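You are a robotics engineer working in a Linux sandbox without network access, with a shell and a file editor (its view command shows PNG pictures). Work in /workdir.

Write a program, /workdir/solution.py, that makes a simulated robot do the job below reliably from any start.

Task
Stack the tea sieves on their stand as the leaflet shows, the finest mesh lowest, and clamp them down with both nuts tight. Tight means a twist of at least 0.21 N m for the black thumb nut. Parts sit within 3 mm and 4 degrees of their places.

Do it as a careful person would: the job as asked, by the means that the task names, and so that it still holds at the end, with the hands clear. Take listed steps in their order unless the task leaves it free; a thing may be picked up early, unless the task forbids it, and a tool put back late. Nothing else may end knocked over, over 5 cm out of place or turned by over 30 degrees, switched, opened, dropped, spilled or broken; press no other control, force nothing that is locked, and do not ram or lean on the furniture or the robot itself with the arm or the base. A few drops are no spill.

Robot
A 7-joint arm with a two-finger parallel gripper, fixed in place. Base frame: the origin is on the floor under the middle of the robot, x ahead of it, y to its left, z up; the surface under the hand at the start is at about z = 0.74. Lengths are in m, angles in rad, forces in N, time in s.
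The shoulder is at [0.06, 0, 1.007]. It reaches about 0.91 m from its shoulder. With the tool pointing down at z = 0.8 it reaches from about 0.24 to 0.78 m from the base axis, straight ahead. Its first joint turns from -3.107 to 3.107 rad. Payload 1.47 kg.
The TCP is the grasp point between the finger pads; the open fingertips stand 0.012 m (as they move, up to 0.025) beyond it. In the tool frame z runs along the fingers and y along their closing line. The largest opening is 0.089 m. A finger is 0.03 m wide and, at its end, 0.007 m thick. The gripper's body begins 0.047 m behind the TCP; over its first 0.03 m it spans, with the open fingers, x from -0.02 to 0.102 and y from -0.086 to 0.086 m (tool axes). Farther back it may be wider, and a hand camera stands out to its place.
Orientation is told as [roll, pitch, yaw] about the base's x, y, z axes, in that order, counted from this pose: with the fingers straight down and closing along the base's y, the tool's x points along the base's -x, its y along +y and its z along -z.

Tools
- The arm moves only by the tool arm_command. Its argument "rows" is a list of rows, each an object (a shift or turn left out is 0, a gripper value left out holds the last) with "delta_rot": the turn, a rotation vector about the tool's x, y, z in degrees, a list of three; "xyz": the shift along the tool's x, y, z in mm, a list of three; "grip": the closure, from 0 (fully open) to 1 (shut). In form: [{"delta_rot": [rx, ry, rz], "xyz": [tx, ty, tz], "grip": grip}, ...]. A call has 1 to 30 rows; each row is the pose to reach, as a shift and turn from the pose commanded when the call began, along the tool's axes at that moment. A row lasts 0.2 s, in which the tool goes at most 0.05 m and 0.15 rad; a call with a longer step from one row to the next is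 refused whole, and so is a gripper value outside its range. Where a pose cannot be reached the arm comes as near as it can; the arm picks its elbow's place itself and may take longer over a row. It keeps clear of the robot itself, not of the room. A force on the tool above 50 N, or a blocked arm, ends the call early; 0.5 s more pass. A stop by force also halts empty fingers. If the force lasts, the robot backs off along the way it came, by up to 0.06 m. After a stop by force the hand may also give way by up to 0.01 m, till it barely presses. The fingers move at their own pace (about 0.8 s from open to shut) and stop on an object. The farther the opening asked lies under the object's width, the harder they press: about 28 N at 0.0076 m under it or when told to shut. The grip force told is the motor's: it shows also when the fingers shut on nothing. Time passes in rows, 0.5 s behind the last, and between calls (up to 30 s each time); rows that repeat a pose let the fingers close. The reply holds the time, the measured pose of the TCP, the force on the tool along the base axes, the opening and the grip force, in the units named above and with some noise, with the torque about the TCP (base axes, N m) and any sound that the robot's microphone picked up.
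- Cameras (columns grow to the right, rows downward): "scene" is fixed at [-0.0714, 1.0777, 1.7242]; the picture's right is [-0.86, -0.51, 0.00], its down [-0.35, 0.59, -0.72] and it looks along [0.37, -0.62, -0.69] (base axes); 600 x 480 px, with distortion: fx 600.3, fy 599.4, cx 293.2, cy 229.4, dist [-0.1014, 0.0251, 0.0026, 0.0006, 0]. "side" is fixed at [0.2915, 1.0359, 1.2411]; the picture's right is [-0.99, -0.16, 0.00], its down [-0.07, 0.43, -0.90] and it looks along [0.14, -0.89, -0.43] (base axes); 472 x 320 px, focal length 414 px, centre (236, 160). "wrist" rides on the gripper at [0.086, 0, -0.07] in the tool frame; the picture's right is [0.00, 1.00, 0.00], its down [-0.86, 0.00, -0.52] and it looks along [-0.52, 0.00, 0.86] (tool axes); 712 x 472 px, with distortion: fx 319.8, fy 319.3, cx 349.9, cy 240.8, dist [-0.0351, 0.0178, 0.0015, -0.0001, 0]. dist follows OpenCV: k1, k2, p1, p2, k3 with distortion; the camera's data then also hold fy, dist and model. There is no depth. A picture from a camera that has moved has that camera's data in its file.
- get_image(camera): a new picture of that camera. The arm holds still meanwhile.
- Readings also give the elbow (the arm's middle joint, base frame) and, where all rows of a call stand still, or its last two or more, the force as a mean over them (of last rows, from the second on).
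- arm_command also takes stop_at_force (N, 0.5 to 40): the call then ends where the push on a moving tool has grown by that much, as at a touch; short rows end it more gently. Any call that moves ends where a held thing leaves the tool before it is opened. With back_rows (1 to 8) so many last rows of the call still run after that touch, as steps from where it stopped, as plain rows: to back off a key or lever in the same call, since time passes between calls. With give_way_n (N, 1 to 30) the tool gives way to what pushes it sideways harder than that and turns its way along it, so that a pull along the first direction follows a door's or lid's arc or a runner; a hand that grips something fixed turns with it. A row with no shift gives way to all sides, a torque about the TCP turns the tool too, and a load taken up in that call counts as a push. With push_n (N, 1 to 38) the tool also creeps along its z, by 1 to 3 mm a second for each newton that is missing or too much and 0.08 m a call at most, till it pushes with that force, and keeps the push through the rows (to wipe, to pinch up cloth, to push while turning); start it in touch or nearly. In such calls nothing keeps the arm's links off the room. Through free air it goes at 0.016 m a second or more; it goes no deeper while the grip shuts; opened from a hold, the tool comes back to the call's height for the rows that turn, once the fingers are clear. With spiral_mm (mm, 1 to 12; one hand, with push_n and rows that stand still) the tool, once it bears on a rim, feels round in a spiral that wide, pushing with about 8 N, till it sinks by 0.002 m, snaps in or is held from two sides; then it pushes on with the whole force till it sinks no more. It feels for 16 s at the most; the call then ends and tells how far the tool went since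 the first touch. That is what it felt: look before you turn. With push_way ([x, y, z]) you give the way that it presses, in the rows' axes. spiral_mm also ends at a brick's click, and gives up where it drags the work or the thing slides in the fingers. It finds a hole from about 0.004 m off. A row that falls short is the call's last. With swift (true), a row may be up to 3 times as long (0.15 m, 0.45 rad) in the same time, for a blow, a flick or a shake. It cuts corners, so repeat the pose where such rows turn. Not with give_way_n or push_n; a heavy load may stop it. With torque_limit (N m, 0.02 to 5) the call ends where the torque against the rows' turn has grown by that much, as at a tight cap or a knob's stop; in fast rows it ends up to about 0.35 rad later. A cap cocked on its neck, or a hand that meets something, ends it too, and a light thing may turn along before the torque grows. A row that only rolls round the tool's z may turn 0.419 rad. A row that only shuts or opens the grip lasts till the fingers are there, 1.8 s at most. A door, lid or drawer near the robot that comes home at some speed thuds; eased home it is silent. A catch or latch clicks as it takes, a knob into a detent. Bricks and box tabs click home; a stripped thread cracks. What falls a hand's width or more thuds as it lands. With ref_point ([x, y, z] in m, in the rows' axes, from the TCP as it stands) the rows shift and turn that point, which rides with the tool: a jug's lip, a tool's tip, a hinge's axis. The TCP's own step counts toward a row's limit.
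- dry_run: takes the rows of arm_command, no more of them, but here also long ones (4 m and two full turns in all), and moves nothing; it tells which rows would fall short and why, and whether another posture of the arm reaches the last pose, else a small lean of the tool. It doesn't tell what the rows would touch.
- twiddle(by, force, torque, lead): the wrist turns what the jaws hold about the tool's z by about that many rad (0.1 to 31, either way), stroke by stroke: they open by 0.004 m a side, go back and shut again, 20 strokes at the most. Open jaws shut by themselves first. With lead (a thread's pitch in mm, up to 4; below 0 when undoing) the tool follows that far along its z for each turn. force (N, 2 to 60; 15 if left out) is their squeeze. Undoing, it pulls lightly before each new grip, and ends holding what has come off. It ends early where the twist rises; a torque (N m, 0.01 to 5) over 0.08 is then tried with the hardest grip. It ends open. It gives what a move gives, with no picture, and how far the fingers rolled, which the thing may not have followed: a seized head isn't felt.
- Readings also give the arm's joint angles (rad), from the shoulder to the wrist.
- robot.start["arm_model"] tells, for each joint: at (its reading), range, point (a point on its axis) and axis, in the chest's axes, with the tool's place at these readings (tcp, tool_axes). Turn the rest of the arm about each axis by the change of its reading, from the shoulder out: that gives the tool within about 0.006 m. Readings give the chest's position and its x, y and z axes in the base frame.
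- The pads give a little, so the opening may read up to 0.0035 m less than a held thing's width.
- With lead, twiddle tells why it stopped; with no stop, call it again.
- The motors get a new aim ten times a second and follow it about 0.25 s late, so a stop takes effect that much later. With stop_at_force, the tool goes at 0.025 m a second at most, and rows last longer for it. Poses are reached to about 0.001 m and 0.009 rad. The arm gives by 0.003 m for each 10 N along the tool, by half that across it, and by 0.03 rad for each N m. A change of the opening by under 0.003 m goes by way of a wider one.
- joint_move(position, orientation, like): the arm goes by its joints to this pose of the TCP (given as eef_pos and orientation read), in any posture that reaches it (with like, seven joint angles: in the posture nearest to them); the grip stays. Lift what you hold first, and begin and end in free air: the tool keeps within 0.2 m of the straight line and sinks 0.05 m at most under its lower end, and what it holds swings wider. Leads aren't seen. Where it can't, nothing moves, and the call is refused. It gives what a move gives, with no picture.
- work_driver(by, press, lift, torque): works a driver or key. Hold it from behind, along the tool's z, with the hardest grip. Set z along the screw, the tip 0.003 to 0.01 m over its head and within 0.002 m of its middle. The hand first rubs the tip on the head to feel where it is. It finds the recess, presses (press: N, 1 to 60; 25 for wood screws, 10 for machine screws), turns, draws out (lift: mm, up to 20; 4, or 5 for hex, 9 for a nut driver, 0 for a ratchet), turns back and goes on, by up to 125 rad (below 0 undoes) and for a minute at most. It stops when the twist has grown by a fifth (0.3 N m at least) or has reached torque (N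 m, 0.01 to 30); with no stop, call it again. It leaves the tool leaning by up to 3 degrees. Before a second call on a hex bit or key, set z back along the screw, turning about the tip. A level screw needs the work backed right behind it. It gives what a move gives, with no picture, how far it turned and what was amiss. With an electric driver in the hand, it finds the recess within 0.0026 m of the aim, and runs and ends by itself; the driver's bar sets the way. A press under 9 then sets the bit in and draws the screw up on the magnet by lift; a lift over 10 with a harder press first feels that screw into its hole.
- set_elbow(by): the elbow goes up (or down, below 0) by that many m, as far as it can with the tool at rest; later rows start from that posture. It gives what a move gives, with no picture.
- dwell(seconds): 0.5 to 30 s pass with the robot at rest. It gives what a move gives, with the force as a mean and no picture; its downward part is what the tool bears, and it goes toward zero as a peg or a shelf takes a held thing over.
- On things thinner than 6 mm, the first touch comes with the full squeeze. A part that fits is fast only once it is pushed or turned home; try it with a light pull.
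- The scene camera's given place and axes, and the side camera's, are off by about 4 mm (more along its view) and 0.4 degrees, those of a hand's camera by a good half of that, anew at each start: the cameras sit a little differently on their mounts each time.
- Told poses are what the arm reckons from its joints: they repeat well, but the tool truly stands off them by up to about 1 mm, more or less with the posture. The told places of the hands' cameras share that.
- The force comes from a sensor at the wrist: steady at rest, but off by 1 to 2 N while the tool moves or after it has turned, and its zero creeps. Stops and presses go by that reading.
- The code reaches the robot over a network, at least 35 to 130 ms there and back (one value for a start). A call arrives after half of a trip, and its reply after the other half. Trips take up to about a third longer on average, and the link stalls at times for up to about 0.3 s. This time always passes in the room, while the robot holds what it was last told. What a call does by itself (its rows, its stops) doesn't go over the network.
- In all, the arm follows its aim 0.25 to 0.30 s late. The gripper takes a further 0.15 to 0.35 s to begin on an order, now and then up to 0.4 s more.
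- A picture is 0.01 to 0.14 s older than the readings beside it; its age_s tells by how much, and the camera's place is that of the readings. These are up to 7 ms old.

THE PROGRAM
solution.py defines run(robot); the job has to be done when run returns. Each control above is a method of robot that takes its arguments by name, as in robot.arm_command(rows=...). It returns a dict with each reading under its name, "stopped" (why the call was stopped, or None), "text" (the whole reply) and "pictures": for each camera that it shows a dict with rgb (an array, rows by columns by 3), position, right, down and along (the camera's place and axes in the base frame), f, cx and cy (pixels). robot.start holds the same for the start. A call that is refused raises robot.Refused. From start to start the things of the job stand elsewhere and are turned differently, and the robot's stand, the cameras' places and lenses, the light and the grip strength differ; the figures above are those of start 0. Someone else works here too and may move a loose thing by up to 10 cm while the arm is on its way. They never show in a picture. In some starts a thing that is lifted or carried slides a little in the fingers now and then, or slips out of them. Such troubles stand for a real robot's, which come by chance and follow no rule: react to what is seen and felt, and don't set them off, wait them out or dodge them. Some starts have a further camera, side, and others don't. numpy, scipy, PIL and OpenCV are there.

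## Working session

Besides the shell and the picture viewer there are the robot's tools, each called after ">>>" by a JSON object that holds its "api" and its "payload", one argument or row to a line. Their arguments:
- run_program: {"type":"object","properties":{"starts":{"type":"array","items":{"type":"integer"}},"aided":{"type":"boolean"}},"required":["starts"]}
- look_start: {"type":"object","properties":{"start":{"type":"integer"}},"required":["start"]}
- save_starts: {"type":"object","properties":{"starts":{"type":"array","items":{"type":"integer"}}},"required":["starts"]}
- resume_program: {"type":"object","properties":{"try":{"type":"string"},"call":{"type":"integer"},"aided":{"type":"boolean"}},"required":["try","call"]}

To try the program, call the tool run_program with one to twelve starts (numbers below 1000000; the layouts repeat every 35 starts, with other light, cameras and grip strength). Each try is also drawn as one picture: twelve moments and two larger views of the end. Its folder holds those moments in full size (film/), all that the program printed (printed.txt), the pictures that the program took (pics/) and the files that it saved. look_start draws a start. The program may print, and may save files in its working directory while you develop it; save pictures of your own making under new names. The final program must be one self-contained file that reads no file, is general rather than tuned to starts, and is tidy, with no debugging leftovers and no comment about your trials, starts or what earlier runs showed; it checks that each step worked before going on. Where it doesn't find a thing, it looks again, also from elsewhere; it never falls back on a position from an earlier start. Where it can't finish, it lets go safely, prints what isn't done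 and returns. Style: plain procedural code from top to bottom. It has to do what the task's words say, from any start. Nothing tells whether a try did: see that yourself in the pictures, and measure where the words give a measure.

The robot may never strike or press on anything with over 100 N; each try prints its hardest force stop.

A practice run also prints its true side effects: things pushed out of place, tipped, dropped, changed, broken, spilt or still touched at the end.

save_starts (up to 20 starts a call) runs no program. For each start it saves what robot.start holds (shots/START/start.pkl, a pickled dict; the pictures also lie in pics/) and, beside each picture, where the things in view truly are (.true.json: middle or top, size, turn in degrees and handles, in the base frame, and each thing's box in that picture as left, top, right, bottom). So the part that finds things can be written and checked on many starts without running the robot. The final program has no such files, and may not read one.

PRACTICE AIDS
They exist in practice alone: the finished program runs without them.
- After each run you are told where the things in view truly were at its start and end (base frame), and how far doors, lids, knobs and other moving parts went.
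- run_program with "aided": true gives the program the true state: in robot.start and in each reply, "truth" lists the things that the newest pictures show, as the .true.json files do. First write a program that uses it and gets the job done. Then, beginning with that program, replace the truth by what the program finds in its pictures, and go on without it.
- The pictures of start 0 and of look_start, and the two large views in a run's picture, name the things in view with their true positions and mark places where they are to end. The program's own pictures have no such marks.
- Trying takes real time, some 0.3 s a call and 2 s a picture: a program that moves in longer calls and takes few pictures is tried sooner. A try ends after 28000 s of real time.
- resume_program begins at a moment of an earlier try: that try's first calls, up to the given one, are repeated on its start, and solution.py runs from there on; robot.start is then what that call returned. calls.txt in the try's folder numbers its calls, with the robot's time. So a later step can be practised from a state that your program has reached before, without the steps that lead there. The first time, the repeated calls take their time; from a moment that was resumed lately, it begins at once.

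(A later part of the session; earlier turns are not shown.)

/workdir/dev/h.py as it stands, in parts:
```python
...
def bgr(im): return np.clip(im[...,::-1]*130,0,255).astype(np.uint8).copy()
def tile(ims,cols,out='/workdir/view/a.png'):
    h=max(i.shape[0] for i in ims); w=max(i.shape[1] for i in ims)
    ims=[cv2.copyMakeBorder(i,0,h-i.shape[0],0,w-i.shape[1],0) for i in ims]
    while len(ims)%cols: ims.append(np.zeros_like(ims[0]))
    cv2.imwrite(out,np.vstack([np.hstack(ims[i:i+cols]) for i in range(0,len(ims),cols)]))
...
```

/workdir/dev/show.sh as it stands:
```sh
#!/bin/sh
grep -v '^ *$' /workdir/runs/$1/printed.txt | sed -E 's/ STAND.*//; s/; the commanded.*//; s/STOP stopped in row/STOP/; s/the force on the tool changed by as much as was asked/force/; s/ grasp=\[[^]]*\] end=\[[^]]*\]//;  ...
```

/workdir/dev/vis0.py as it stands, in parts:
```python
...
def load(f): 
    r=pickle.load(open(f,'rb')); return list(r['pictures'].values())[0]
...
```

```bash
cd /workdir; for s in 50 45 49; do echo == $s; sed -n '/> tighten/,$p' runs/055_start$s/printed.txt | grep -v '^ *$' | sed -E 's/pos=\[[^]]*\]//; s/; the commanded.*//' | cut -c1-190; done; ls shots | wc -l; ls shots/100 shots/100/pics
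```

```text
== 50
> tighten 
  #322 t=567.7 arm_c 29   w=0.0439 g=0 F=[ 3.4 -0.3 -4.3] Mz=0.050 j7=-0.744  
  #323 t=569.3 arm_c 5 {'stop_at_force': 6}  w=0.0439 g=0 F=[0.3 0.2 0.1] Mz=0.000 j7=-0.74  
  < reach_nut True  cpu=0.0
  ROLLED 1.518 3
  #324 t=595.0 twidd 0 {'by': 10.0, 'torque': 0.25, 'lead': 1.25}  w=0.0409 g=0 F=[0.6 0.1 0. ] Mz=0.000 j7=-0.611 STOP the twist at the wrist rose to the torque asked for 
  #325 t=597.6 arm_c 6   w=0.0439 g=0 F=[0.6 0.2 0.2] Mz=0.000 j7=-0.761  
  #326 t=599.4 arm_c 5 {'stop_at_force': 6}  w=0.0439 g=0 F=[0.3 0.1 0.1] Mz=0.000 j7=-0.759  
  < reach_nut True  cpu=0.0
  ROLLED 4.573 4
  #327 t=627.5 twidd 0 {'by': 10.0, 'torque': 0.25, 'lead': 1.25}  w=0.0413 g=0 F=[ 1.   0.3 -1.1] Mz=0.020 j7=0.269 STOP the twist at the wrist rose to the torque asked for 
  #328 t=630.9 arm_c 13   w=0.0439 g=0 F=[0.1 0.5 0.4] Mz=0.010 j7=-0.714  
  #329 t=632.5 arm_c 5 {'stop_at_force': 6}  w=0.0439 g=0 F=[ 0.   0.1 -0.2] Mz=0.010 j7=-0.709  
  < reach_nut True  cpu=0.0
  ROLLED 2.496 2
  #330 t=641.0 twidd 0 {'by': 2.5, 'torque': 0.5, 'lead': 1.25}  w=0.0432 g=0 F=[ 0.6  0.  -1.3] Mz=0.020 j7=1.703  
  #331 t=645.8 arm_c 21   w=0.0432 g=0 F=[ 0.6  0.2 -0.2] Mz=0.010 j7=-0.735  
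  #332 t=647.5 arm_c 5 {'stop_at_force': 6}  w=0.0432 g=0 F=[ 0.  -0.1  0.2] Mz=0.000 j7=-0.731  
  < reach_nut True  cpu=0.0
  ROLLED 0.017 2
  #333 t=659.9 twidd 0 {'by': 2.5, 'torque': 0.5, 'lead': 1.25}  w=0.0413 g=0 F=[ 0.1  0.  -0.2] Mz=0.000 j7=-0.623 STOP the twist at the wrist rose to the torque asked for 
  #334 t=662.3 arm_c 5   w=0.0439 g=0 F=[-0.4  0.1  0.5] Mz=0.000 j7=-0.716  
  #335 t=664.7 arm_c 5 {'stop_at_force': 6}  w=0.0439 g=0 F=[-0.1  0.2 -0.1] Mz=0.000 j7=-0.709  
  < reach_nut True  cpu=0.0
  > stands_firm 
    #336 t=666.1 arm_c 1   w=0.0304 g=27 F=[-0.2  0.2  0.4] Mz=-0.060 j7=-0.709  
    #337 t=666.9 arm_c 1   w=0.0290 g=27 F=[ 0.5  0.1 -0.2] Mz=0.030 j7=-0.518  
    #338 t=667.7 arm_c 1   w=0.0267 g=27 F=[ 0.3 -0.4 -0.8] Mz=0.210 j7=-0.332  
    #339 t=668.5 arm_c 1   w=0.0267 g=27 F=[ 0.5 -1.2 -0.2] Mz=0.440 j7=-0.143  
    #340 t=669.3 arm_c 1   w=0.0267 g=27 F=[ 1.9 -0.7 -1.1] Mz=0.460 j7=0.047  
    #341 t=670.1 arm_c 1   w=0.0267 g=27 F=[ 1.4  0.6 -1.3] Mz=0.620 j7=0.244  
    #342 t=671.0 arm_c 1   w=0.0284 g=27 F=[ 1.9 -0.7 -1.6] Mz=0.560 j7=0.436  
    #343 t=671.8 arm_c 1   w=0.0304 g=28 F=[ 1.5 -0.4 -1.7] Mz=0.490 j7=0.637  
    #344 t=673.2 arm_c 1   w=0.0446 g=0 F=[ 1.   0.  -1.5] Mz=0.020 j7=0.646  
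    #345 t=674.6 arm_c 4   w=0.0446 g=0 F=[-0.1 -0.1  0.1] Mz=0.000 j7=-0.707  
  < stands_firm True  cpu=0.0
  #346 t=676.3 arm_c 5   w=0.0446 g=0 F=[ 0.1  0.1 -1. ] Mz=0.000 j7=-0.735  
  #347 t=677.9 arm_c 5 {'stop_at_force': 6}  w=0.0446 g=0 F=[0.  0.  0.3] Mz=0.000 j7=-0.723  
  < reach_nut True  cpu=0.0
  > stands_firm 
    #348 t=679.1 arm_c 1   w=0.0284 g=27 F=[-0.8 -0.9  1.6] Mz=-0.090 j7=-0.721  
    #349 t=679.9 arm_c 1   w=0.0267 g=27 F=[-0.1 -1.5  0. ] Mz=0.600 j7=-0.553  
    #350 t=680.8 arm_c 1   w=0.0271 g=27 F=[ 0.7 -1.1 -0.2] Mz=0.750 j7=-0.361  
    #351 t=681.5 arm_c 1   w=0.0271 g=27 F=[ 1.1 -1.7 -0.4] Mz=0.620 j7=-0.169  
    #352 t=682.4 arm_c 1   w=0.0297 g=27 F=[ 1.   0.2 -0.5] Mz=0.410 j7=0.03  
    #353 t=683.2 arm_c 1   w=0.0307 g=26 F=[ 1.   0.1 -0.7] Mz=0.330 j7=0.227  
    #354 t=684.0 arm_c 1   w=0.0307 g=27 F=[ 0.8  0.5 -1.2] Mz=0.200 j7=0.428  
    #355 t=684.8 arm_c 1   w=0.0290 g=27 F=[ 1.2 -0.2 -0.9] Mz=0.000 j7=0.627  
    #356 t=686.0 arm_c 1   w=0.0446 g=0 F=[ 1.  -0.1 -1.4] Mz=0.010 j7=0.62  
    #357 t=687.6 arm_c 4   w=0.0446 g=0 F=[0.  0.1 0.4] Mz=-0.010 j7=-0.728  
  < stands_firm True  cpu=0.0
< tighten True  cpu=0.3
#358 t=689.6 arm_c 3   w=0.0446 g=0 F=[-0.2 -0.1  0.4] Mz=0.000 j7=-0.733  
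The sieves are stacked and clamped.
END clock 689.6
== 45
> tighten 
  #378 t=628.0 arm_c 29   w=0.0440 g=0 F=[-0.4  0.1 -0.2] Mz=0.010 j7=-0.737  
  #379 t=629.5 arm_c 5 {'stop_at_force': 6}  w=0.0440 g=0 F=[-0.1  0.   0.1] Mz=0.010 j7=-0.733  
  < reach_nut True  cpu=0.0
  ROLLED 4.608 4
  #380 t=656.4 twidd 0 {'by': 10.0, 'torque': 0.25, 'lead': 1.25}  w=0.0408 g=0 F=[-0.2  0.1 -0.5] Mz=0.000 j7=0.374 STOP the twist at the wrist rose to the torque asked for 
  #381 t=659.4 arm_c 11   w=0.0440 g=0 F=[-0.4  0.3  0.2] Mz=0.000 j7=-0.744  
  #382 t=661.0 arm_c 5 {'stop_at_force': 6}  w=0.0440 g=0 F=[0.1 0.2 0. ] Mz=0.010 j7=-0.74  
  < reach_nut True  cpu=0.0
  ROLLED 2.496 3
  #383 t=689.2 twidd 0 {'by': 10.0, 'torque': 0.25, 'lead': 1.25}  w=0.0412 g=0 F=[-0.1  0.4 -0.1] Mz=0.000 j7=1.023 STOP it turns too hard, or the strokes slip, at about 0.23 N m 
  #384 t=693.8 arm_c 20   w=0.0440 g=0 F=[0.1 0.  0.2] Mz=0.000 j7=-0.71  
  #385 t=695.4 arm_c 5 {'stop_at_force': 6}  w=0.0440 g=0 F=[ 0.3  0.1 -0.2] Mz=0.000 j7=-0.705  
  < reach_nut True  cpu=0.0
  ROLLED 0.175 2
  #386 t=708.3 twidd 0 {'by': 2.5, 'torque': 0.5, 'lead': 1.25}  w=0.0420 g=0 F=[ 0.  -0.2  0.1] Mz=-0.010 j7=-0.452 STOP the twist at the wrist rose to the torque asked for 
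  #387 t=710.0 arm_c 5   w=0.0440 g=0 F=[ 0.   0.3 -0.9] Mz=0.000 j7=-0.735  
  #388 t=711.7 arm_c 5 {'stop_at_force': 6}  w=0.0440 g=0 F=[ 0.  -0.5  0.2] Mz=0.000 j7=-0.731  
  < reach_nut True  cpu=0.0
  ROLLED 1.292 2
  #389 t=730.8 twidd 0 {'by': 2.5, 'torque': 0.5, 'lead': 1.25}  w=0.0452 g=0 F=[0.  0.  0.4] Mz=0.000 j7=-0.113 STOP the twist at the wrist rose to the torque asked for 
  #390 t=733.5 arm_c 10   w=0.0440 g=0 F=[ 0.1 -0.2  0. ] Mz=0.010 j7=-0.698  
  #391 t=735.3 arm_c 5 {'stop_at_force': 6}  w=0.0440 g=0 F=[0.1 0.  0.1] Mz=0.000 j7=-0.693  
  < reach_nut True  cpu=0.0
  > stands_firm 
    #392 t=737.2 arm_c 1   w=0.0296 g=27 F=[-0.7  0.7  0.5] Mz=-0.110 j7=-0.691  
    #393 t=738.0 arm_c 1   w=0.0276 g=27 F=[-0.6 -0.2  0.2] Mz=-0.150 j7=-0.497  
    #394 t=738.8 arm_c 1   w=0.0268 g=27 F=[1.5 0.8 0.6] Mz=0.600 j7=-0.33  
    #395 t=739.6 arm_c 1   w=0.0272 g=27 F=[0.1 0.1 0.5] Mz=0.720 j7=-0.138  
    #396 t=740.4 arm_c 1   w=0.0272 g=27 F=[0.5 0.9 0.1] Mz=0.740 j7=0.052  
    #397 t=741.3 arm_c 1   w=0.0280 g=27 F=[0.3 0.4 0.3] Mz=0.630 j7=0.248  
    #398 t=742.1 arm_c 1   w=0.0300 g=26 F=[0.2 0.2 0.4] Mz=0.460 j7=0.447  
    #399 t=743.6 arm_c 1   w=0.0308 g=27 F=[-2.7 -0.9  0. ] Mz=0.120 j7=0.646  
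    #400 t=745.6 arm_c 1   w=0.0440 g=0 F=[-0.1  0.   0.1] Mz=-0.010 j7=0.653  
    #401 t=747.0 arm_c 4   w=0.0440 g=0 F=[0.  0.  0.2] Mz=-0.010 j7=-0.695  
  < stands_firm True  cpu=0.1
  #402 t=748.8 arm_c 5   w=0.0440 g=0 F=[0.4 0.1 0.1] Mz=-0.010 j7=-0.719  
  #403 t=750.4 arm_c 5 {'stop_at_force': 6}  w=0.0440 g=0 F=[-0.3  0.4 -0.3] Mz=0.010 j7=-0.716  
  < reach_nut True  cpu=0.0
  > stands_firm 
    #404 t=751.8 arm_c 1   w=0.0308 g=27 F=[0.9 0.  0. ] Mz=-0.020 j7=-0.717  
    #405 t=752.6 arm_c 1   w=0.0308 g=26 F=[ 0.   0.3 -0.3] Mz=0.230 j7=-0.531  
    #406 t=753.4 arm_c 1   w=0.0296 g=27 F=[-0.2 -0.1 -0.4] Mz=0.090 j7=-0.332  
    #407 t=754.2 arm_c 1   w=0.0272 g=27 F=[-0.7  0.2 -0.3] Mz=-0.080 j7=-0.133  
    #408 t=755.0 arm_c 1   w=0.0288 g=27 F=[0.5 0.5 0.1] Mz=0.590 j7=0.037  
    #409 t=755.8 arm_c 1   w=0.0304 g=27 F=[0.2 0.8 0.1] Mz=0.440 j7=0.234  
    #410 t=757.4 arm_c 1   w=0.0308 g=27 F=[-3.2  0.4 -0.3] Mz=0.200 j7=0.435  
    #411 t=758.2 arm_c 1   w=0.0300 g=27 F=[-0.4  1.6 -0.8] Mz=0.110 j7=0.63  
    #412 t=760.2 arm_c 1   w=0.0440 g=0 F=[-0.5 -0.2  0.2] Mz=0.010 j7=0.632  
    #413 t=761.7 arm_c 4   w=0.0440 g=0 F=[-0.9 -0.1 -0.3] Mz=0.010 j7=-0.714  
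  < stands_firm True  cpu=0.0
< tighten True  cpu=0.3
#414 t=762.9 arm_c 3   w=0.0440 g=0 F=[-0.5  0.  -0.8] Mz=0.010 j7=-0.724  
The sieves are stacked and clamped.
END clock 762.9
== 49
> tighten 
  #346 t=572.6 arm_c 29   w=0.0439 g=0 F=[1.8 4.8 2.5] Mz=0.050 j7=-0.78  
  #347 t=574.4 arm_c 5 {'stop_at_force': 6}  w=0.0439 g=0 F=[0.2 0.  0.1] Mz=0.010 j7=-0.778  
  < reach_nut True  cpu=0.0
  ROLLED 4.608 4
  #348 t=602.3 twidd 0 {'by': 10.0, 'torque': 0.25, 'lead': 1.25}  w=0.0408 g=0 F=[0.3 0.5 0.2] Mz=0.000 j7=0.267 STOP the twist at the wrist rose to the torque asked for 
  #349 t=605.5 arm_c 13   w=0.0439 g=0 F=[-0.1 -0.3  0. ] Mz=0.000 j7=-0.798  
  #350 t=607.2 arm_c 5 {'stop_at_force': 6}  w=0.0439 g=0 F=[ 0.3  0.1 -0.2] Mz=0.000 j7=-0.798  
  < reach_nut True  cpu=0.0
  ROLLED 3.56 4
  #351 t=633.2 twidd 0 {'by': 10.0, 'torque': 0.25, 'lead': 1.25}  w=0.0408 g=0 F=[0.4 1.1 0. ] Mz=0.010 j7=0.052 STOP the twist at the wrist rose to the torque asked for 
  #352 t=636.2 arm_c 11   w=0.0439 g=0 F=[ 0.2  0.4 -0.3] Mz=0.000 j7=-0.778  
  #353 t=637.9 arm_c 5 {'stop_at_force': 6}  w=0.0439 g=0 F=[0.1 0.1 0.1] Mz=0.000 j7=-0.777  
  < reach_nut True  cpu=0.0
  ROLLED 0.017 2
  #354 t=649.9 twidd 0 {'by': 2.5, 'torque': 0.5, 'lead': 1.25}  w=0.0413 g=0 F=[0.  0.3 0.3] Mz=0.000 j7=-0.534 STOP the twist at the wrist rose to the torque asked for 
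  #355 t=652.3 arm_c 5   w=0.0439 g=0 F=[ 0.2  0.3 -0.4] Mz=-0.010 j7=-0.805  
  #356 t=654.0 arm_c 5 {'stop_at_force': 6}  w=0.0439 g=0 F=[0.3 0.2 0.4] Mz=0.010 j7=-0.803  
  < reach_nut True  cpu=0.0
  ROLLED 1.012 2
  #357 t=671.9 twidd 0 {'by': 2.5, 'torque': 0.5, 'lead': 1.25}  w=0.0439 g=0 F=[0.1 0.3 0.5] Mz=0.010 j7=-0.241 STOP the twist at the wrist rose to the torque asked for 
  #358 t=673.9 arm_c 7   w=0.0439 g=0 F=[0.5 0.2 0.9] Mz=0.020 j7=-0.775  
  #359 t=675.5 arm_c 5 {'stop_at_force': 6}  w=0.0439 g=0 F=[0.  0.5 0.4] Mz=-0.010 j7=-0.773  
  < reach_nut True  cpu=0.0
  > stands_firm 
    #360 t=677.0 arm_c 1   w=0.0295 g=28 F=[-0.6  0.7  0.7] Mz=-0.040 j7=-0.771  
    #361 t=677.8 arm_c 1   w=0.0276 g=27 F=[0.4 1.  0.3] Mz=-0.130 j7=-0.578  
    #362 t=678.9 arm_c 1   w=0.0268 g=28 F=[-0.8  0.5  0.5] Mz=0.650 j7=-0.408  
    #363 t=679.7 arm_c 1   w=0.0268 g=28 F=[0.6 0.1 0.5] Mz=0.690 j7=-0.218  
    #364 t=680.6 arm_c 1   w=0.0271 g=28 F=[-0.7 -0.2  1.5] Mz=0.650 j7=-0.033  
    #365 t=681.4 arm_c 1   w=0.0271 g=28 F=[0.  0.7 0.2] Mz=0.720 j7=0.159  
    #366 t=682.2 arm_c 1   w=0.0295 g=27 F=[0.4 0.3 0.4] Mz=0.550 j7=0.358  
    #367 t=683.1 arm_c 1   w=0.0307 g=28 F=[-0.9  0.4  0.3] Mz=0.360 j7=0.555  
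    #368 t=684.3 arm_c 1   w=0.0437 g=0 F=[-0.3  0.7 -0.2] Mz=0.010 j7=0.565  
    #369 t=685.8 arm_c 4   w=0.0437 g=0 F=[-0.1  0.  -0.2] Mz=-0.010 j7=-0.777  
  < stands_firm True  cpu=0.0
  #370 t=687.6 arm_c 5   w=0.0437 g=0 F=[0.1 0.3 0.1] Mz=-0.010 j7=-0.794  
  #371 t=689.2 arm_c 5 {'stop_at_force': 6}  w=0.0437 g=0 F=[ 0.1  0.7 -0.1] Mz=0.000 j7=-0.792  
  < reach_nut True  cpu=0.0
  > stands_firm 
    #372 t=691.2 arm_c 1   w=0.0307 g=28 F=[ 1.6 -1.1 -0.1] Mz=-0.120 j7=-0.792  
    #373 t=692.0 arm_c 1   w=0.0304 g=28 F=[0.4 0.3 0.4] Mz=0.160 j7=-0.599  
    #374 t=692.9 arm_c 1   w=0.0288 g=28 F=[0.3 0.7 0.3] Mz=0.000 j7=-0.391  
    #375 t=693.8 arm_c 1   w=0.0271 g=28 F=[ 0.  -1.   0.2] Mz=0.750 j7=-0.216  
    #376 t=694.6 arm_c 1   w=0.0295 g=28 F=[ 1.3 -0.8  0.2] Mz=0.550 j7=-0.012  
    #377 t=695.5 arm_c 1   w=0.0307 g=28 F=[0.4 0.3 0.2] Mz=0.380 j7=0.197  
    #378 t=696.3 arm_c 1   w=0.0304 g=28 F=[0.1 0.3 0.3] Mz=0.230 j7=0.403  
    #379 t=697.2 arm_c 1   w=0.0293 g=28 F=[-0.1  0.   0.3] Mz=-0.030 j7=0.607  
    #380 t=698.4 arm_c 1   w=0.0439 g=0 F=[-0.1  0.4  0.4] Mz=0.000 j7=0.607  
    #381 t=699.9 arm_c 4   w=0.0439 g=0 F=[0.  0.1 0.2] Mz=0.000 j7=-0.796  
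  < stands_firm True  cpu=0.0
< tighten True  cpu=0.3
#382 t=701.1 arm_c 3   w=0.0439 g=0 F=[-0.1 -0.1 -0.4] Mz=-0.010 j7=-0.796  
The sieves are stacked and clamped.
END clock 701.1
95
shots/100:
pics
start.pkl

shots/100/pics:
000_scene.json
000_scene.png
000_scene.true.json
000_side.json
000_side.png
000_side.true.json
000_wrist.json
000_wrist.png
000_wrist.true.json
```

```bash
cd /workdir; python - <<'EOF'
import json,glob,cv2,numpy as np
print(json.load(open('shots/100/pics/000_wrist.true.json')))
c=[]
for f in sorted(glob.glob('shots/*/pics/000_*.true.json')):
    J=json.load(open(f)); T=J if isinstance(J,list) else J.get('things',J)
    for t in T:
        if 'leaflet' in t['name']:
            b=t['box']; c.append(((b[2]-b[0])*(b[3]-b[1]),f,b))
c.sort(reverse=True)
print(len(c)); print(c[:30])
EOF
```

```text
{'time_s': 0.0, 'things': [{'name': 'sieve stand', 'centre': [0.45, -0.309, 0.836], 'size': [0.17, 0.124, 0.193], 'yaw': -34.0, 'tilt': 0, 'foot_top_z': [0.74, 0.933], 'box': [265, 186, 392, 383]}, {'name': 'sieve pan', 'centre': [0.094, -0.536, 0.754], 'size': [0.103, 0.103, 0.028], 'yaw': 145.0, 'tilt': 0, 'foot_top_z': [0.74, 0.768], 'box': [60, -2, 126, 9]}, {'name': 'black test sieve', 'centre': [0.476, -0.062, 0.754], 'size': [0.103, 0.103, 0.028], 'yaw': -102.0, 'tilt': 0, 'foot_top_z': [0.74, 0.768], 'box': [450, 238, 522, 299]}, {'name': 'yellow test sieve', 'centre': [0.416, -0.519, 0.754], 'size': [0.103, 0.103, 0.028], 'yaw': -131.0, 'tilt': 0, 'foot_top_z': [0.74, 0.768], 'box': [141, 199, 220, 267]}, {'name': 'green test sieve', 'centre': [0.741, -0.052, 0.754], 'size': [0.103, 0.103, 0.028], 'yaw': 132.0, 'tilt': 0, 'foot_top_z': [0.74, 0.768], 'box': [433, 354, 482, 397]}, {'name': 'blue test sieve', 'centre': [0.241, -0.605, 0.754], 'size':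 [0.103, 0.103, 0.028], 'yaw': 4.0, 'tilt': 0, 'foot_top_z': [0.74, 0.768], 'box': [13, 57, 124, 153]}, {'name': 'red test sieve', 'centre': [0.616, -0.208, 0.754], 'size': [0.103, 0.103, 0.028], 'yaw': 115.0, 'tilt': 0, 'foot_top_z': [0.74, 0.768], 'box': [357, 306, 416, 356]}, {'name': 'sieve lid', 'centre': [0.633, 0.054, 0.752], 'size': [0.103, 0.103, 0.024], 'yaw': -100.0, 'tilt': 0, 'foot_top_z': [0.74, 0.764], 'box': [519, 314, 556, 348]}, {'name': 'clamp bar', 'centre': [0.3, -0.258, 0.754], 'size': [0.16, 0.022, 0.028], 'yaw': -129.0, 'tilt': 0, 'foot_top_z': [0.74, 0.768], 'box': [304, 107, 414, 202]}, {'name': 'black thumb nut', 'centre': [0.285, -0.379, 0.75], 'size': [0.031, 0.027, 0.021], 'yaw': 26.0, 'tilt': 0, 'foot_top_z': [0.74, 0.761], 'box': [253, 130, 278, 157]}, {'name': 'black thumb nut', 'centre': [0.156, -0.347, 0.75], 'size': [0.031, 0.027, 0.021], 'yaw': 18.0, 'tilt': 0, 'foot_top_z': [0.74, 0.761], 'box': [264, 2, 295, 39]}]}
42
[(135788, 'shots/102/pics/000_wrist.true.json', [389, 80, 721, 489]), (131238, 'shots/31/pics/000_wrist.true.json', [404, 75, 721, 489]), (130624, 'shots/116/pics/000_wrist.true.json', [405, 21, 719, 437]), (122291, 'shots/18/pics/000_wrist.true.json', [-20, 48, 279, 457]), (118293, 'shots/104/pics/000_wrist.true.json', [420, 96, 721, 489]), (116715, 'shots/101/pics/000_wrist.true.json', [470, 24, 721, 489]), (115375, 'shots/137/pics/000_wrist.true.json', [396, 134, 721, 489]), (97614, 'shots/118/pics/000_wrist.true.json', [402, 183, 721, 489]), (96316, 'shots/27/pics/000_wrist.true.json', [323, 247, 721, 489]), (91560, 'shots/121/pics/000_wrist.true.json', [242, 277, 678, 487]), (73983, 'shots/101/pics/000_scene.true.json', [-9, 16, 264, 287]), (73810, 'shots/116/pics/000_scene.true.json', [-25, 64, 217, 369]), (65205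, 'shots/16/pics/000_wrist.true.json', [174, 296, 519, 485]), (63648, 'shots/0/pics/000_wrist.true.json', [267, 271, 573, 479]), (60415, 'shots/135/pics/000_wrist.true.json', [158, 270, 439, 485]), (59520, 'shots/102/pics/000_scene.true.json', [-8, 69, 240, 309]), (49138, 'shots/105/pics/000_wrist.true.json', [164, 314, 475, 472]), (44928, 'shots/0/pics/000_scene.true.json', [39, 94, 247, 310]), (41924, 'shots/16/pics/000_scene.true.json', [37, 118, 225, 341]), (40723, 'shots/121/pics/000_scene.true.json', [65, 99, 258, 310]), (39788, 'shots/135/pics/000_scene.true.json', [41, 87, 244, 283]), (38808, 'shots/0/pics/000_side.true.json', [0, 76, 168, 307]), (34476, 'shots/31/pics/000_side.true.json', [0, 49, 169, 253]), (32395, 'shots/121/pics/000_side.true.json', [0, 68, 155, 277]), (30600, 'shots/16/pics/000_side.true.json', [2, 88, 202, 241]), (30030, 'shots/137/pics/000_side.true.json', [0, 68, 182, 233]), (29140, 'shots/118/pics/000_side.true.json', [27, 53, 215, 208]), (27221, 'shots/137/pics/000_scene.true.json', [229, 24, 392, 191]), (27081, 'shots/31/pics/000_scene.true.json', [292, 51, 445, 228]), (25730, 'shots/18/pics/000_side.true.json', [291, 49, 457, 204])]
```

```bash
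cd /workdir; python - <<'EOF'
import json,glob,cv2,numpy as np
c=[]
for f in sorted(glob.glob('shots/*/pics/000_*.true.json')):
    for t in json.load(open(f))['things']:
        if 'leaflet' in t['name']:
            b=t['box']; c.append(((b[2]-b[0])*(b[3]-b[1]),f,b))
c.sort(reverse=True); ims=[]
for a,f,b in c[:30]:
    im=cv2.imread(f.replace('.true.json','.png')); im=im[max(0,b[1]):b[3],max(0,b[0]):b[2]]
    s=300/max(im.shape[:2]); im=cv2.resize(im,None,fx=s,fy=s,interpolation=cv2.INTER_AREA)
    im=cv2.copyMakeBorder(im,0,300-im.shape[0],0,300-im.shape[1],0); cv2.putText(im,f.split('/')[1],(3,15),0,0.5,(0,255,255),1); ims.append(im)
cv2.imwrite('view/a.png',np.vstack([np.hstack(ims[i:i+6]) for i in range(0,30,6)]))
EOF
```

```text
(no output)
```

View /workdir/view/a.png

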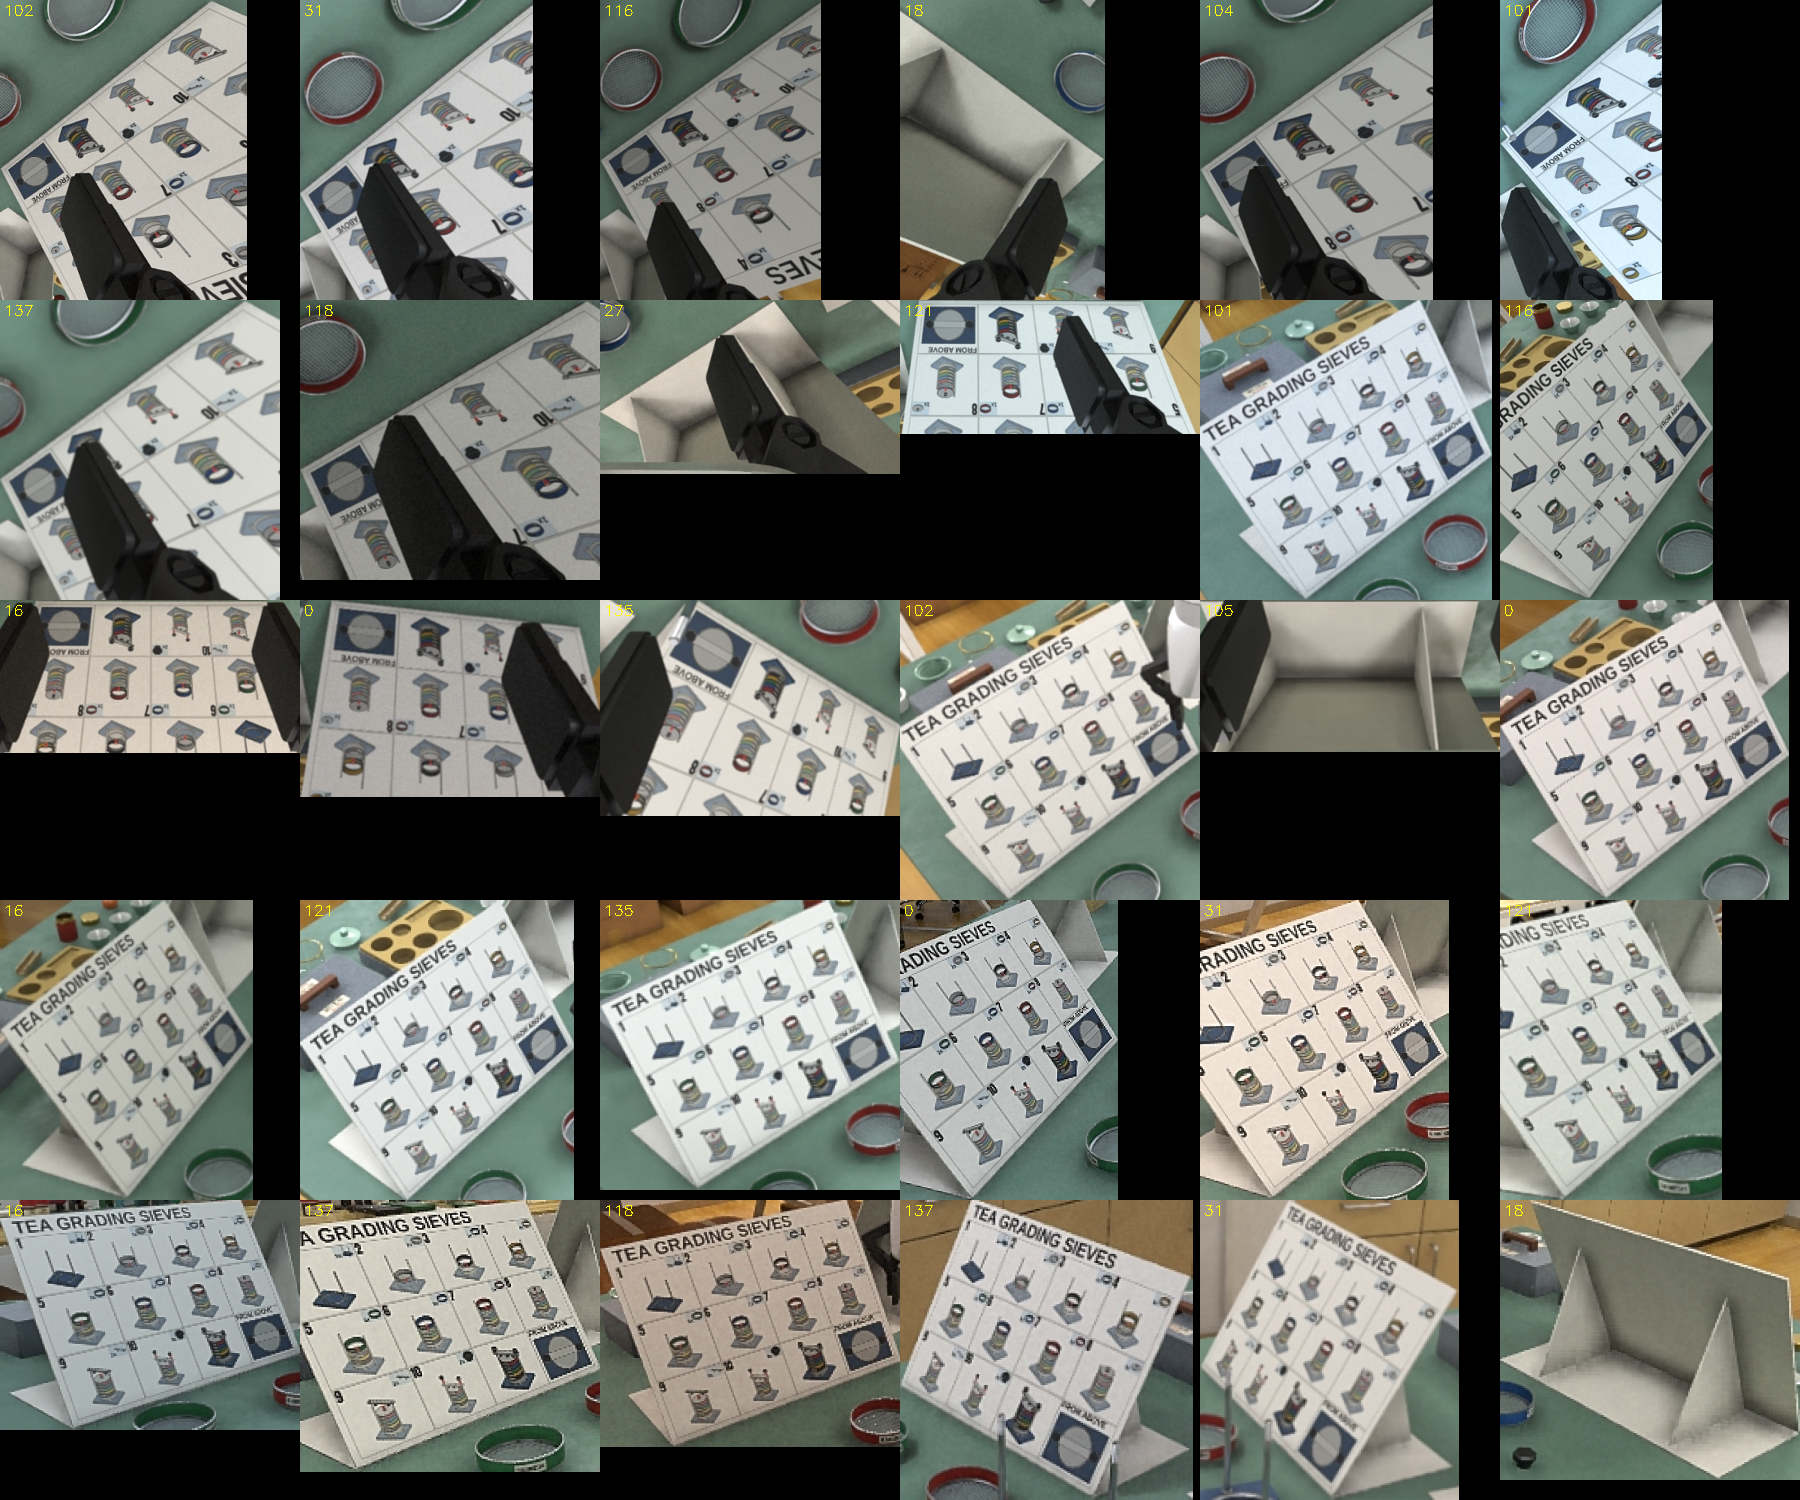

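```bash
cd /workdir; cat src/*.py > /tmp/s.py; awk 'length>120 {print FILENAME":"FNR": "length": "$0}' src/*.py; python -m pyflakes /tmp/s.py 2>&1 | head; python - <<'EOF'
import ast,re
s=open('/tmp/s.py').read(); t=ast.parse(s)
names=[n.name for n in t.body if isinstance(n,ast.FunctionDef)]
for n in t.body:
    if isinstance(n,ast.Assign):
        for x in ast.walk(n.targets[0]):
            if isinstance(x,ast.Name): names.append(x.id)
print('unused:',[n for n in names if len(re.findall(r'\b'+n+r'\b',s))<2])
G=set(names)
for f in t.body:
    if isinstance(f,ast.FunctionDef):
        loc={a.arg for a in f.args.args}|{x.id for x in ast.walk(f) if isinstance(x,ast.Name) and isinstance(x.ctx,ast.Store)}
        used={x.id for x in ast.walk(f) if isinstance(x,ast.Name) and isinstance(x.ctx,ast.Load)}
        if loc&G: print('shadow',f.name,loc&G)
        if loc-used-{'_'}: print('unused local',f.name,loc-used)
EOF
grep -n -B2 -A12 "make_plan None" runs/040_start42/printed.txt | sed -E 's/ STAND.*//' | cut -c1-220 | head -80
```

```text
src/a_head.py:70: 129: SYMMETRY = {"bar": 2, "bar upside down": 2, "nut": 6, "nut upside down": 6, **dict.fromkeys(["bar on its side"] + LYING_NUTS, 1)}
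src/b_move.py:17: 123:     return np.maximum(0, np.arctan2(apart(places, SHOULDER), -arm[..., 2]) - math.atan2(WRIST_OFFSET, TOOL_LENGTH) - slack)
src/c_see.py:8: 129:     greenish = (np.abs(tints.prod(1) - TABLE_RGB.prod()) < 0.1) & (np.abs(tints - TABLE_RGB).max(1) < 0.25) & (pixels[:, 1] > 60)
src/c_see.py:26: 123:     finger = np.array([(0.09 + 8.5 * gap, 0.06), (0.17 + 11 * gap, 0.19), (0.23 + 14 * gap, 0.36), (0.38 + 12 * gap, 0.47),
src/d_fit.py:48: 127:         flat, spots = (np.column_stack([np.interp(stops, run, c) for c in corners[ring].T]) for corners in (hull.points, body))
src/d_fit.py:81: 127:         (BRIGHT, -1, (way * side - UP * np.linspace(0.001, 0.004, 5)[:, None], np.tile(-way * UP, (5, 1)))) for way in (-1, 1)]
src/d_fit.py:104: 128:             (BRIGHT, -1, contour([box((x - 0.004, -BAR[1], 0.0), (x + 0.004, BAR[1], 0.018))], eye, 36)) for x in (-FOOT, FOOT)]
src/d_fit.py:106: 122:         return [(BRIGHT, 1, rectangle(BAR, 0.0))] + [(BRIGHT, -1, circle(0.0048, 0.0, 12, (x, 0.0))) for x in (-ROD, ROD)]
src/d_fit.py:122: 121:             points = top + side * ROD_RADIUS * unit(np.cross(eye - top, UP)) - UP * np.linspace(0.002, 0.014, 8)[:, None]
src/d_fit.py:149: 124:         slope = np.column_stack([((project(view, a + points @ b.T) - uv) * across / size).sum(1) / 0.01 for a, b in nudged])
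src/e_find.py:65: 131:         flats.append(fit([view], dict(kind=kind, place=place, axes=level(yaw_of(thing["axes"]) + yaw)), (off, off, 0, 0, 0, turn)))
src/e_find.py:106: 145:         if thing["share"] > (0.66 if thing["kind"].endswith("side") else 0.56) and all(apart(thing["place"], t["place"]) > 0.025 for t in found):
src/f_plan.py:50: 125:     layers += [(apart(MAP, seat_of("nut", rod)) < (0.016 if "bar" in state["done"] else 0.006)) * ROD_TOP for rod in (-1, 1)]
src/f_plan.py:174: 125:             cost += lean_at(grasp) * (3 + 10 * abs(math.cos(grasp[3]))) - 30 * (grasp[2] - thing["place"][2] - HOLD[kind][0])
src/f_plan.py:175: 127:             options += [dict(way, kind=kind, rod=rod, pinch=pinch, held=held, grasp=grasp, route=None, cost=cost + way["cost"])
src/f_plan.py:185: 124:         route, cost = best_route(raised(plan["grasp"], LIFT), plan["end"], np.vstack([HAND, underside(plan["held"])]), maps)
src/g_job.py:37: 124:             colours, seen = sample(view, np.array([on_arc(turn + way * 0.3, r, TABLE) for r in np.linspace(0.35, 0.8, 20)]))
src/g_job.py:95: 124:     state["parts"] = things + [old for old in state["parts"] if all(apart(old["place"], t["place"]) > 0.03 for t in things)]
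src/g_job.py:110: 130:         found = fit([view], thing, np.array([0.002, 0.002, 0.003, 0.04 * (kind != "bar"), 0.04, 0.02 * (kind == "bar")]) * spread)
src/g_job.py:153: 126:     return min((t for t in near if part_of(t["kind"]) == part), key=lambda t: apart(t["place"], thing["place"]), default=None)
src/g_job.py:179: 121:         if not arrived or found["kind"] != kind or length_of(grasp - plan["grasp"]) > (0.07 if part == "nut" else 0.025):
src/g_job.py:194: 123:     """The held part's pose in the tool's axes, as the picture shows it. One that has toppled is left as it was grasped."""
src/g_job.py:207: 122:     """True if a part hangs too askew or too low in the fingers to be carried on, or a bar or nut doesn't show in them."""
src/g_job.py:254: 135:     swing_up = [pose(pinch, 0.0185 + reach * math.sin(min(first - pitch, np.pi / 2)), pitch) for pitch in np.linspace(first, last, 16)]
src/g_job.py:260: 125:     tops = np.maximum(reach * np.cos(leans) + 0.004 * np.sin(leans), (reach - 0.036) * np.cos(leans) + 0.024 * np.sin(leans))
src/g_job.py:282: 126:     moved = follow(robot, between([plan["grasp"], raised(plan["grasp"], LIFT), *plan["route"][1:]]), step=GENTLE, settle=True)
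src/g_job.py:382: 126:     rows = [dict(delta_rot=[0, 0, math.degrees(turn)], xyz=(1000 * (about - level(turn) @ about)).tolist()) for turn in turns]
src/g_job.py:394: 124:     """Loosen the fingers just over the rod, so that the nut centres itself, and grip it again. Gives its mouth, or None."""
src/g_job.py:398: 126:         rod, mouth = fit([view], dict(kind="rod", place=top, axes=level(0)), (0.001, 0.001, 0, 0, 0, 0)), mouth_of(view, plan)
src/g_job.py:442: 128:     return np.array([*state["nuts"][rod][:2], TABLE + SEATED_TOP["nut"] + HOLD["nut"][0] - 0.001 - LEAD * turned / (2 * np.pi)])
python3.13: No module named pyflakes
unused: []
shadow grid {'centre'}
shadow contour {'run', 'hull'}
shadow peaks {'apart'}
shadow find_parts {'centre'}
shadow find_stand {'centre'}
unused local gauge_stand {'attempt'}
unused local pick_up {'attempt'}
unused local settle_nut {'attempt'}
unused local start_nut {'attempt'}
unused local run_down {'stroke'}
unused local screw_on {'attempt'}
unused local stands_firm {'step'}
unused local tighten {'stroke'}
unused local assemble {'attempt'}
607-  < gauge_stand True <stand [0.5424 0.0219 0.933 ] yaw=171.6 tilt=0.0 sh=0.77> TRUE [[0.543, 0.023, 0.836] yaw=172.0 tilt=0] cpu=0.1
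608-  > pick_up  nut 1
609:    < make_plan None  cpu=0.5
610-    > search  nut
611-      > survey  0.55 0.2453496922150214
612-        #338 t=605.0 arm_c 2  pos=[ 0.5632 -0.0003  1.0595] w=0.0000 g=23 F=[ 0.1  0.  -0.4] Mz=0.000 j7=-2.302  
613-        #339 t=606.4 joint 0  pos=[0.6069 0.082  1.0919] w=0.0000 g=23 F=[ 0.2  0.1 -0.2] Mz=0.000 j7=-1.772  
614-        #340 image
615-        #341 t=608.7 joint 0  pos=[0.5316 0.2872 1.0922] w=0.0000 g=23 F=[ 0.  -0.1 -0.1] Mz=0.000 j7=-1.784  
616-        #342 image
617-        #343 t=610.2 joint 0  pos=[0.3815 0.4487 1.0931] w=0.0000 g=23 F=[-0.3 -0.1  0. ] Mz=0.000 j7=-1.77  
618-        #344 image
619-        #345 t=613.2 joint 0  pos=[ 0.5953 -0.1368  1.092 ] w=0.0000 g=22 F=[ 0.2 -0.2  0.1] Mz=0.010 j7=-1.805  
620-        #346 image
621-        #347 t=614.7 joint 0  pos=[ 0.4991 -0.3353  1.092 ] w=0.0000 g=23 F=[ 0.3 -0.7 -0.1] Mz=0.010 j7=-1.822  
--
628-      <nut [0.4014 0.0013 0.761 ] yaw=-9.1 tilt=0.0 sh=1.00> cpu=11.2
629-    < search <nut [0.4014 0.0013 0.761 ] yaw=-9.1 tilt=0.0 sh=1.00> TRUE [[0.608, 0.014, 0.936] yaw=103.0 tilt=0] [[0.402, 0.001, 0.75] yaw=-7.0 tilt=0]
630:    < make_plan None  cpu=0.5
631-    > search  nut
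632-      > survey  0.55 0.2453496922150214
633-        #353 t=632.9 joint 0  pos=[0.6066 0.0809 1.0924] w=0.0000 g=22 F=[ 0.4 -0.2 -0.1] Mz=0.020 j7=-1.772  
634-        #354 image
635-        #355 t=634.4 joint 0  pos=[0.5309 0.2877 1.0924] w=0.0000 g=23 F=[ 0.1 -0.2  0.3] Mz=0.010 j7=-1.777  
636-        #356 image
637-        #357 t=636.0 joint 0  pos=[0.3811 0.4487 1.0923] w=0.0000 g=23 F=[0.  0.2 0.2] Mz=0.010 j7=-1.766  
638-        #358 image
639-        #359 t=639.1 joint 0  pos=[ 0.5956 -0.1361  1.0924] w=0.0000 g=23 F=[ 0.1 -0.5 -0.2] Mz=0.000 j7=-1.803  
640-        #360 image
641-        #361 t=640.6 joint 0  pos=[ 0.4988 -0.334   1.0926] w=0.0000 g=23 F=[ 0.  -0.5  0.4] Mz=0.010 j7=-1.82  
642-        #362 image
```

```bash
cd /workdir; dev/show.sh 040_start42 | grep -nE "nut" | cut -c1-200 | head -50
```

```text
23:<nut [ 0.5755 -0.4175  0.761 ] yaw=18.5 tilt=0.0 sh=1.00>
26:<nut [0.4006 0.001  0.761 ] yaw=-7.3 tilt=0.0 sh=0.94>
236:<nut [ 0.5759 -0.4172  0.761 ] yaw=18.5 tilt=0.0 sh=1.00>
237:<nut [0.4007 0.0011 0.761 ] yaw=-9.4 tilt=0.0 sh=0.98>
260:<nut [ 0.5769 -0.4172  0.761 ] yaw=21.8 tilt=0.0 sh=1.00>
261:<nut [0.4014 0.0008 0.761 ] yaw=-6.3 tilt=0.0 sh=1.00>
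536:> pick_up  nut -1
537:< make_plan <plan nut pinch=[0 0 0] seat=True cost=0.44>
542:< recognise <nut [ 0.5754 -0.4181  0.761 ] yaw=21.1 tilt=0.0 sh=0.97> TRUE [[0.576, -0.416, 0.75] yaw=22.0 tilt=0] [[0.402, 0.001, 0.75] yaw=-7.0 tilt=0]
546:< pick_up <plan nut pinch=[0 0 0] seat=True cost=0.44>
547:> carry  <plan nut pinch=[0 0 0] seat=True cost=0.44>
550:< in_hand <nut [ 0.0006 -0.0001  0.009 ] yaw=0.0 tilt=0.3 sh=1.00> world=[ 0.5838 -0.161   0.8028] TRUE [[0.584, -0.159, 0.793] yaw=33.0 tilt=1] [[0.402, 0.001, 0.75] yaw=-7.0 tilt=0]
553:> start_nut  <plan nut pinch=[0 0 0] seat=True cost=0.44>
554:> aim_nut  <plan nut pinch=[0 0 0] seat=True cost=0.44>
556:< in_hand <nut [ 0.0008 -0.      0.009 ] yaw=-0.0 tilt=0.4 sh=1.00> world=[0.6082 0.0129 0.9765] TRUE [[0.608, 0.014, 0.966] yaw=33.0 tilt=1] [[0.402, 0.001, 0.75] yaw=-7.0 tilt=0]
557:< aim_nut (array([0.6083, 0.0133, 0.933 ]), array([ 0.0009, -0.    ,  0.03  ]))
564:< start_nut [0.6085 0.0138 0.961 ]
566:PEEK start_nut [0.543 0.023] 172.0  1,-1|  1, 0|  1,-1|  1, 0|  1, 0|  0,-1|  1, 0|  0, 0| [(0.941, 153.0), (0.75, -7.0)]
608:> pick_up  nut 1
610:> search  nut
628:<nut [0.4014 0.0013 0.761 ] yaw=-9.1 tilt=0.0 sh=1.00> cpu=11.2
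629:< search <nut [0.4014 0.0013 0.761 ] yaw=-9.1 tilt=0.0 sh=1.00> TRUE [[0.608, 0.014, 0.936] yaw=103.0 tilt=0] [[0.402, 0.001, 0.75] yaw=-7.0 tilt=0]
631:> search  nut
648:<nut [0.4016 0.0014 0.761 ] yaw=-8.1 tilt=0.0 sh=0.92> cpu=14.1
649:< search <nut [0.4016 0.0014 0.761 ] yaw=-8.1 tilt=0.0 sh=0.92> TRUE [[0.608, 0.014, 0.936] yaw=103.0 tilt=0] [[0.402, 0.001, 0.75] yaw=-7.0 tilt=0]
650:< make_plan <plan nut pinch=[0 0 0] seat=True cost=1.02>
654:< recognise <nut [ 0.402  -0.0008  0.761 ] yaw=-7.6 tilt=0.0 sh=0.92> TRUE [[0.608, 0.014, 0.936] yaw=103.0 tilt=0] [[0.402, 0.001, 0.75] yaw=-7.0 tilt=0]
658:< pick_up <plan nut pinch=[0 0 0] seat=True cost=1.02>
659:> carry  <plan nut pinch=[0 0 0] seat=True cost=1.02>
662:< in_hand <nut [-0.0006 -0.      0.0085] yaw=0.0 tilt=0.3 sh=1.00> world=[ 0.4518 -0.1434  0.8025] TRUE [[0.608, 0.014, 0.936] yaw=103.0 tilt=0] [[0.452, -0.142, 0.792] yaw=37.0 tilt=0]
665:> start_nut  <plan nut pinch=[0 0 0] seat=True cost=1.02>
666:> aim_nut  <plan nut pinch=[0 0 0] seat=True cost=1.02>
668:< in_hand <nut [-0.0007 -0.      0.0086] yaw=0.0 tilt=0.3 sh=1.00> world=[0.4774 0.03   0.9759] TRUE [[0.608, 0.014, 0.936] yaw=103.0 tilt=0] [[0.477, 0.031, 0.965] yaw=37.0 tilt=0]
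669:< aim_nut (array([0.4775, 0.0313, 0.933 ]), array([-0.0008, -0.    ,  0.0296]))
680:< start_nut [0.4779 0.032  0.9607]
682:PEEK start_nut [0.543 0.023] 172.0  1, 0|  1, 0|  1,-1|  1, 0|  1, 0|  0,-1|  1, 0|  0, 0| [(0.936, 103.0), (0.941, 157.0)]
718:< reach_nut True
723:< reach_nut True
728:< reach_nut True
733:< reach_nut True
738:< reach_nut True
753:< reach_nut True
```

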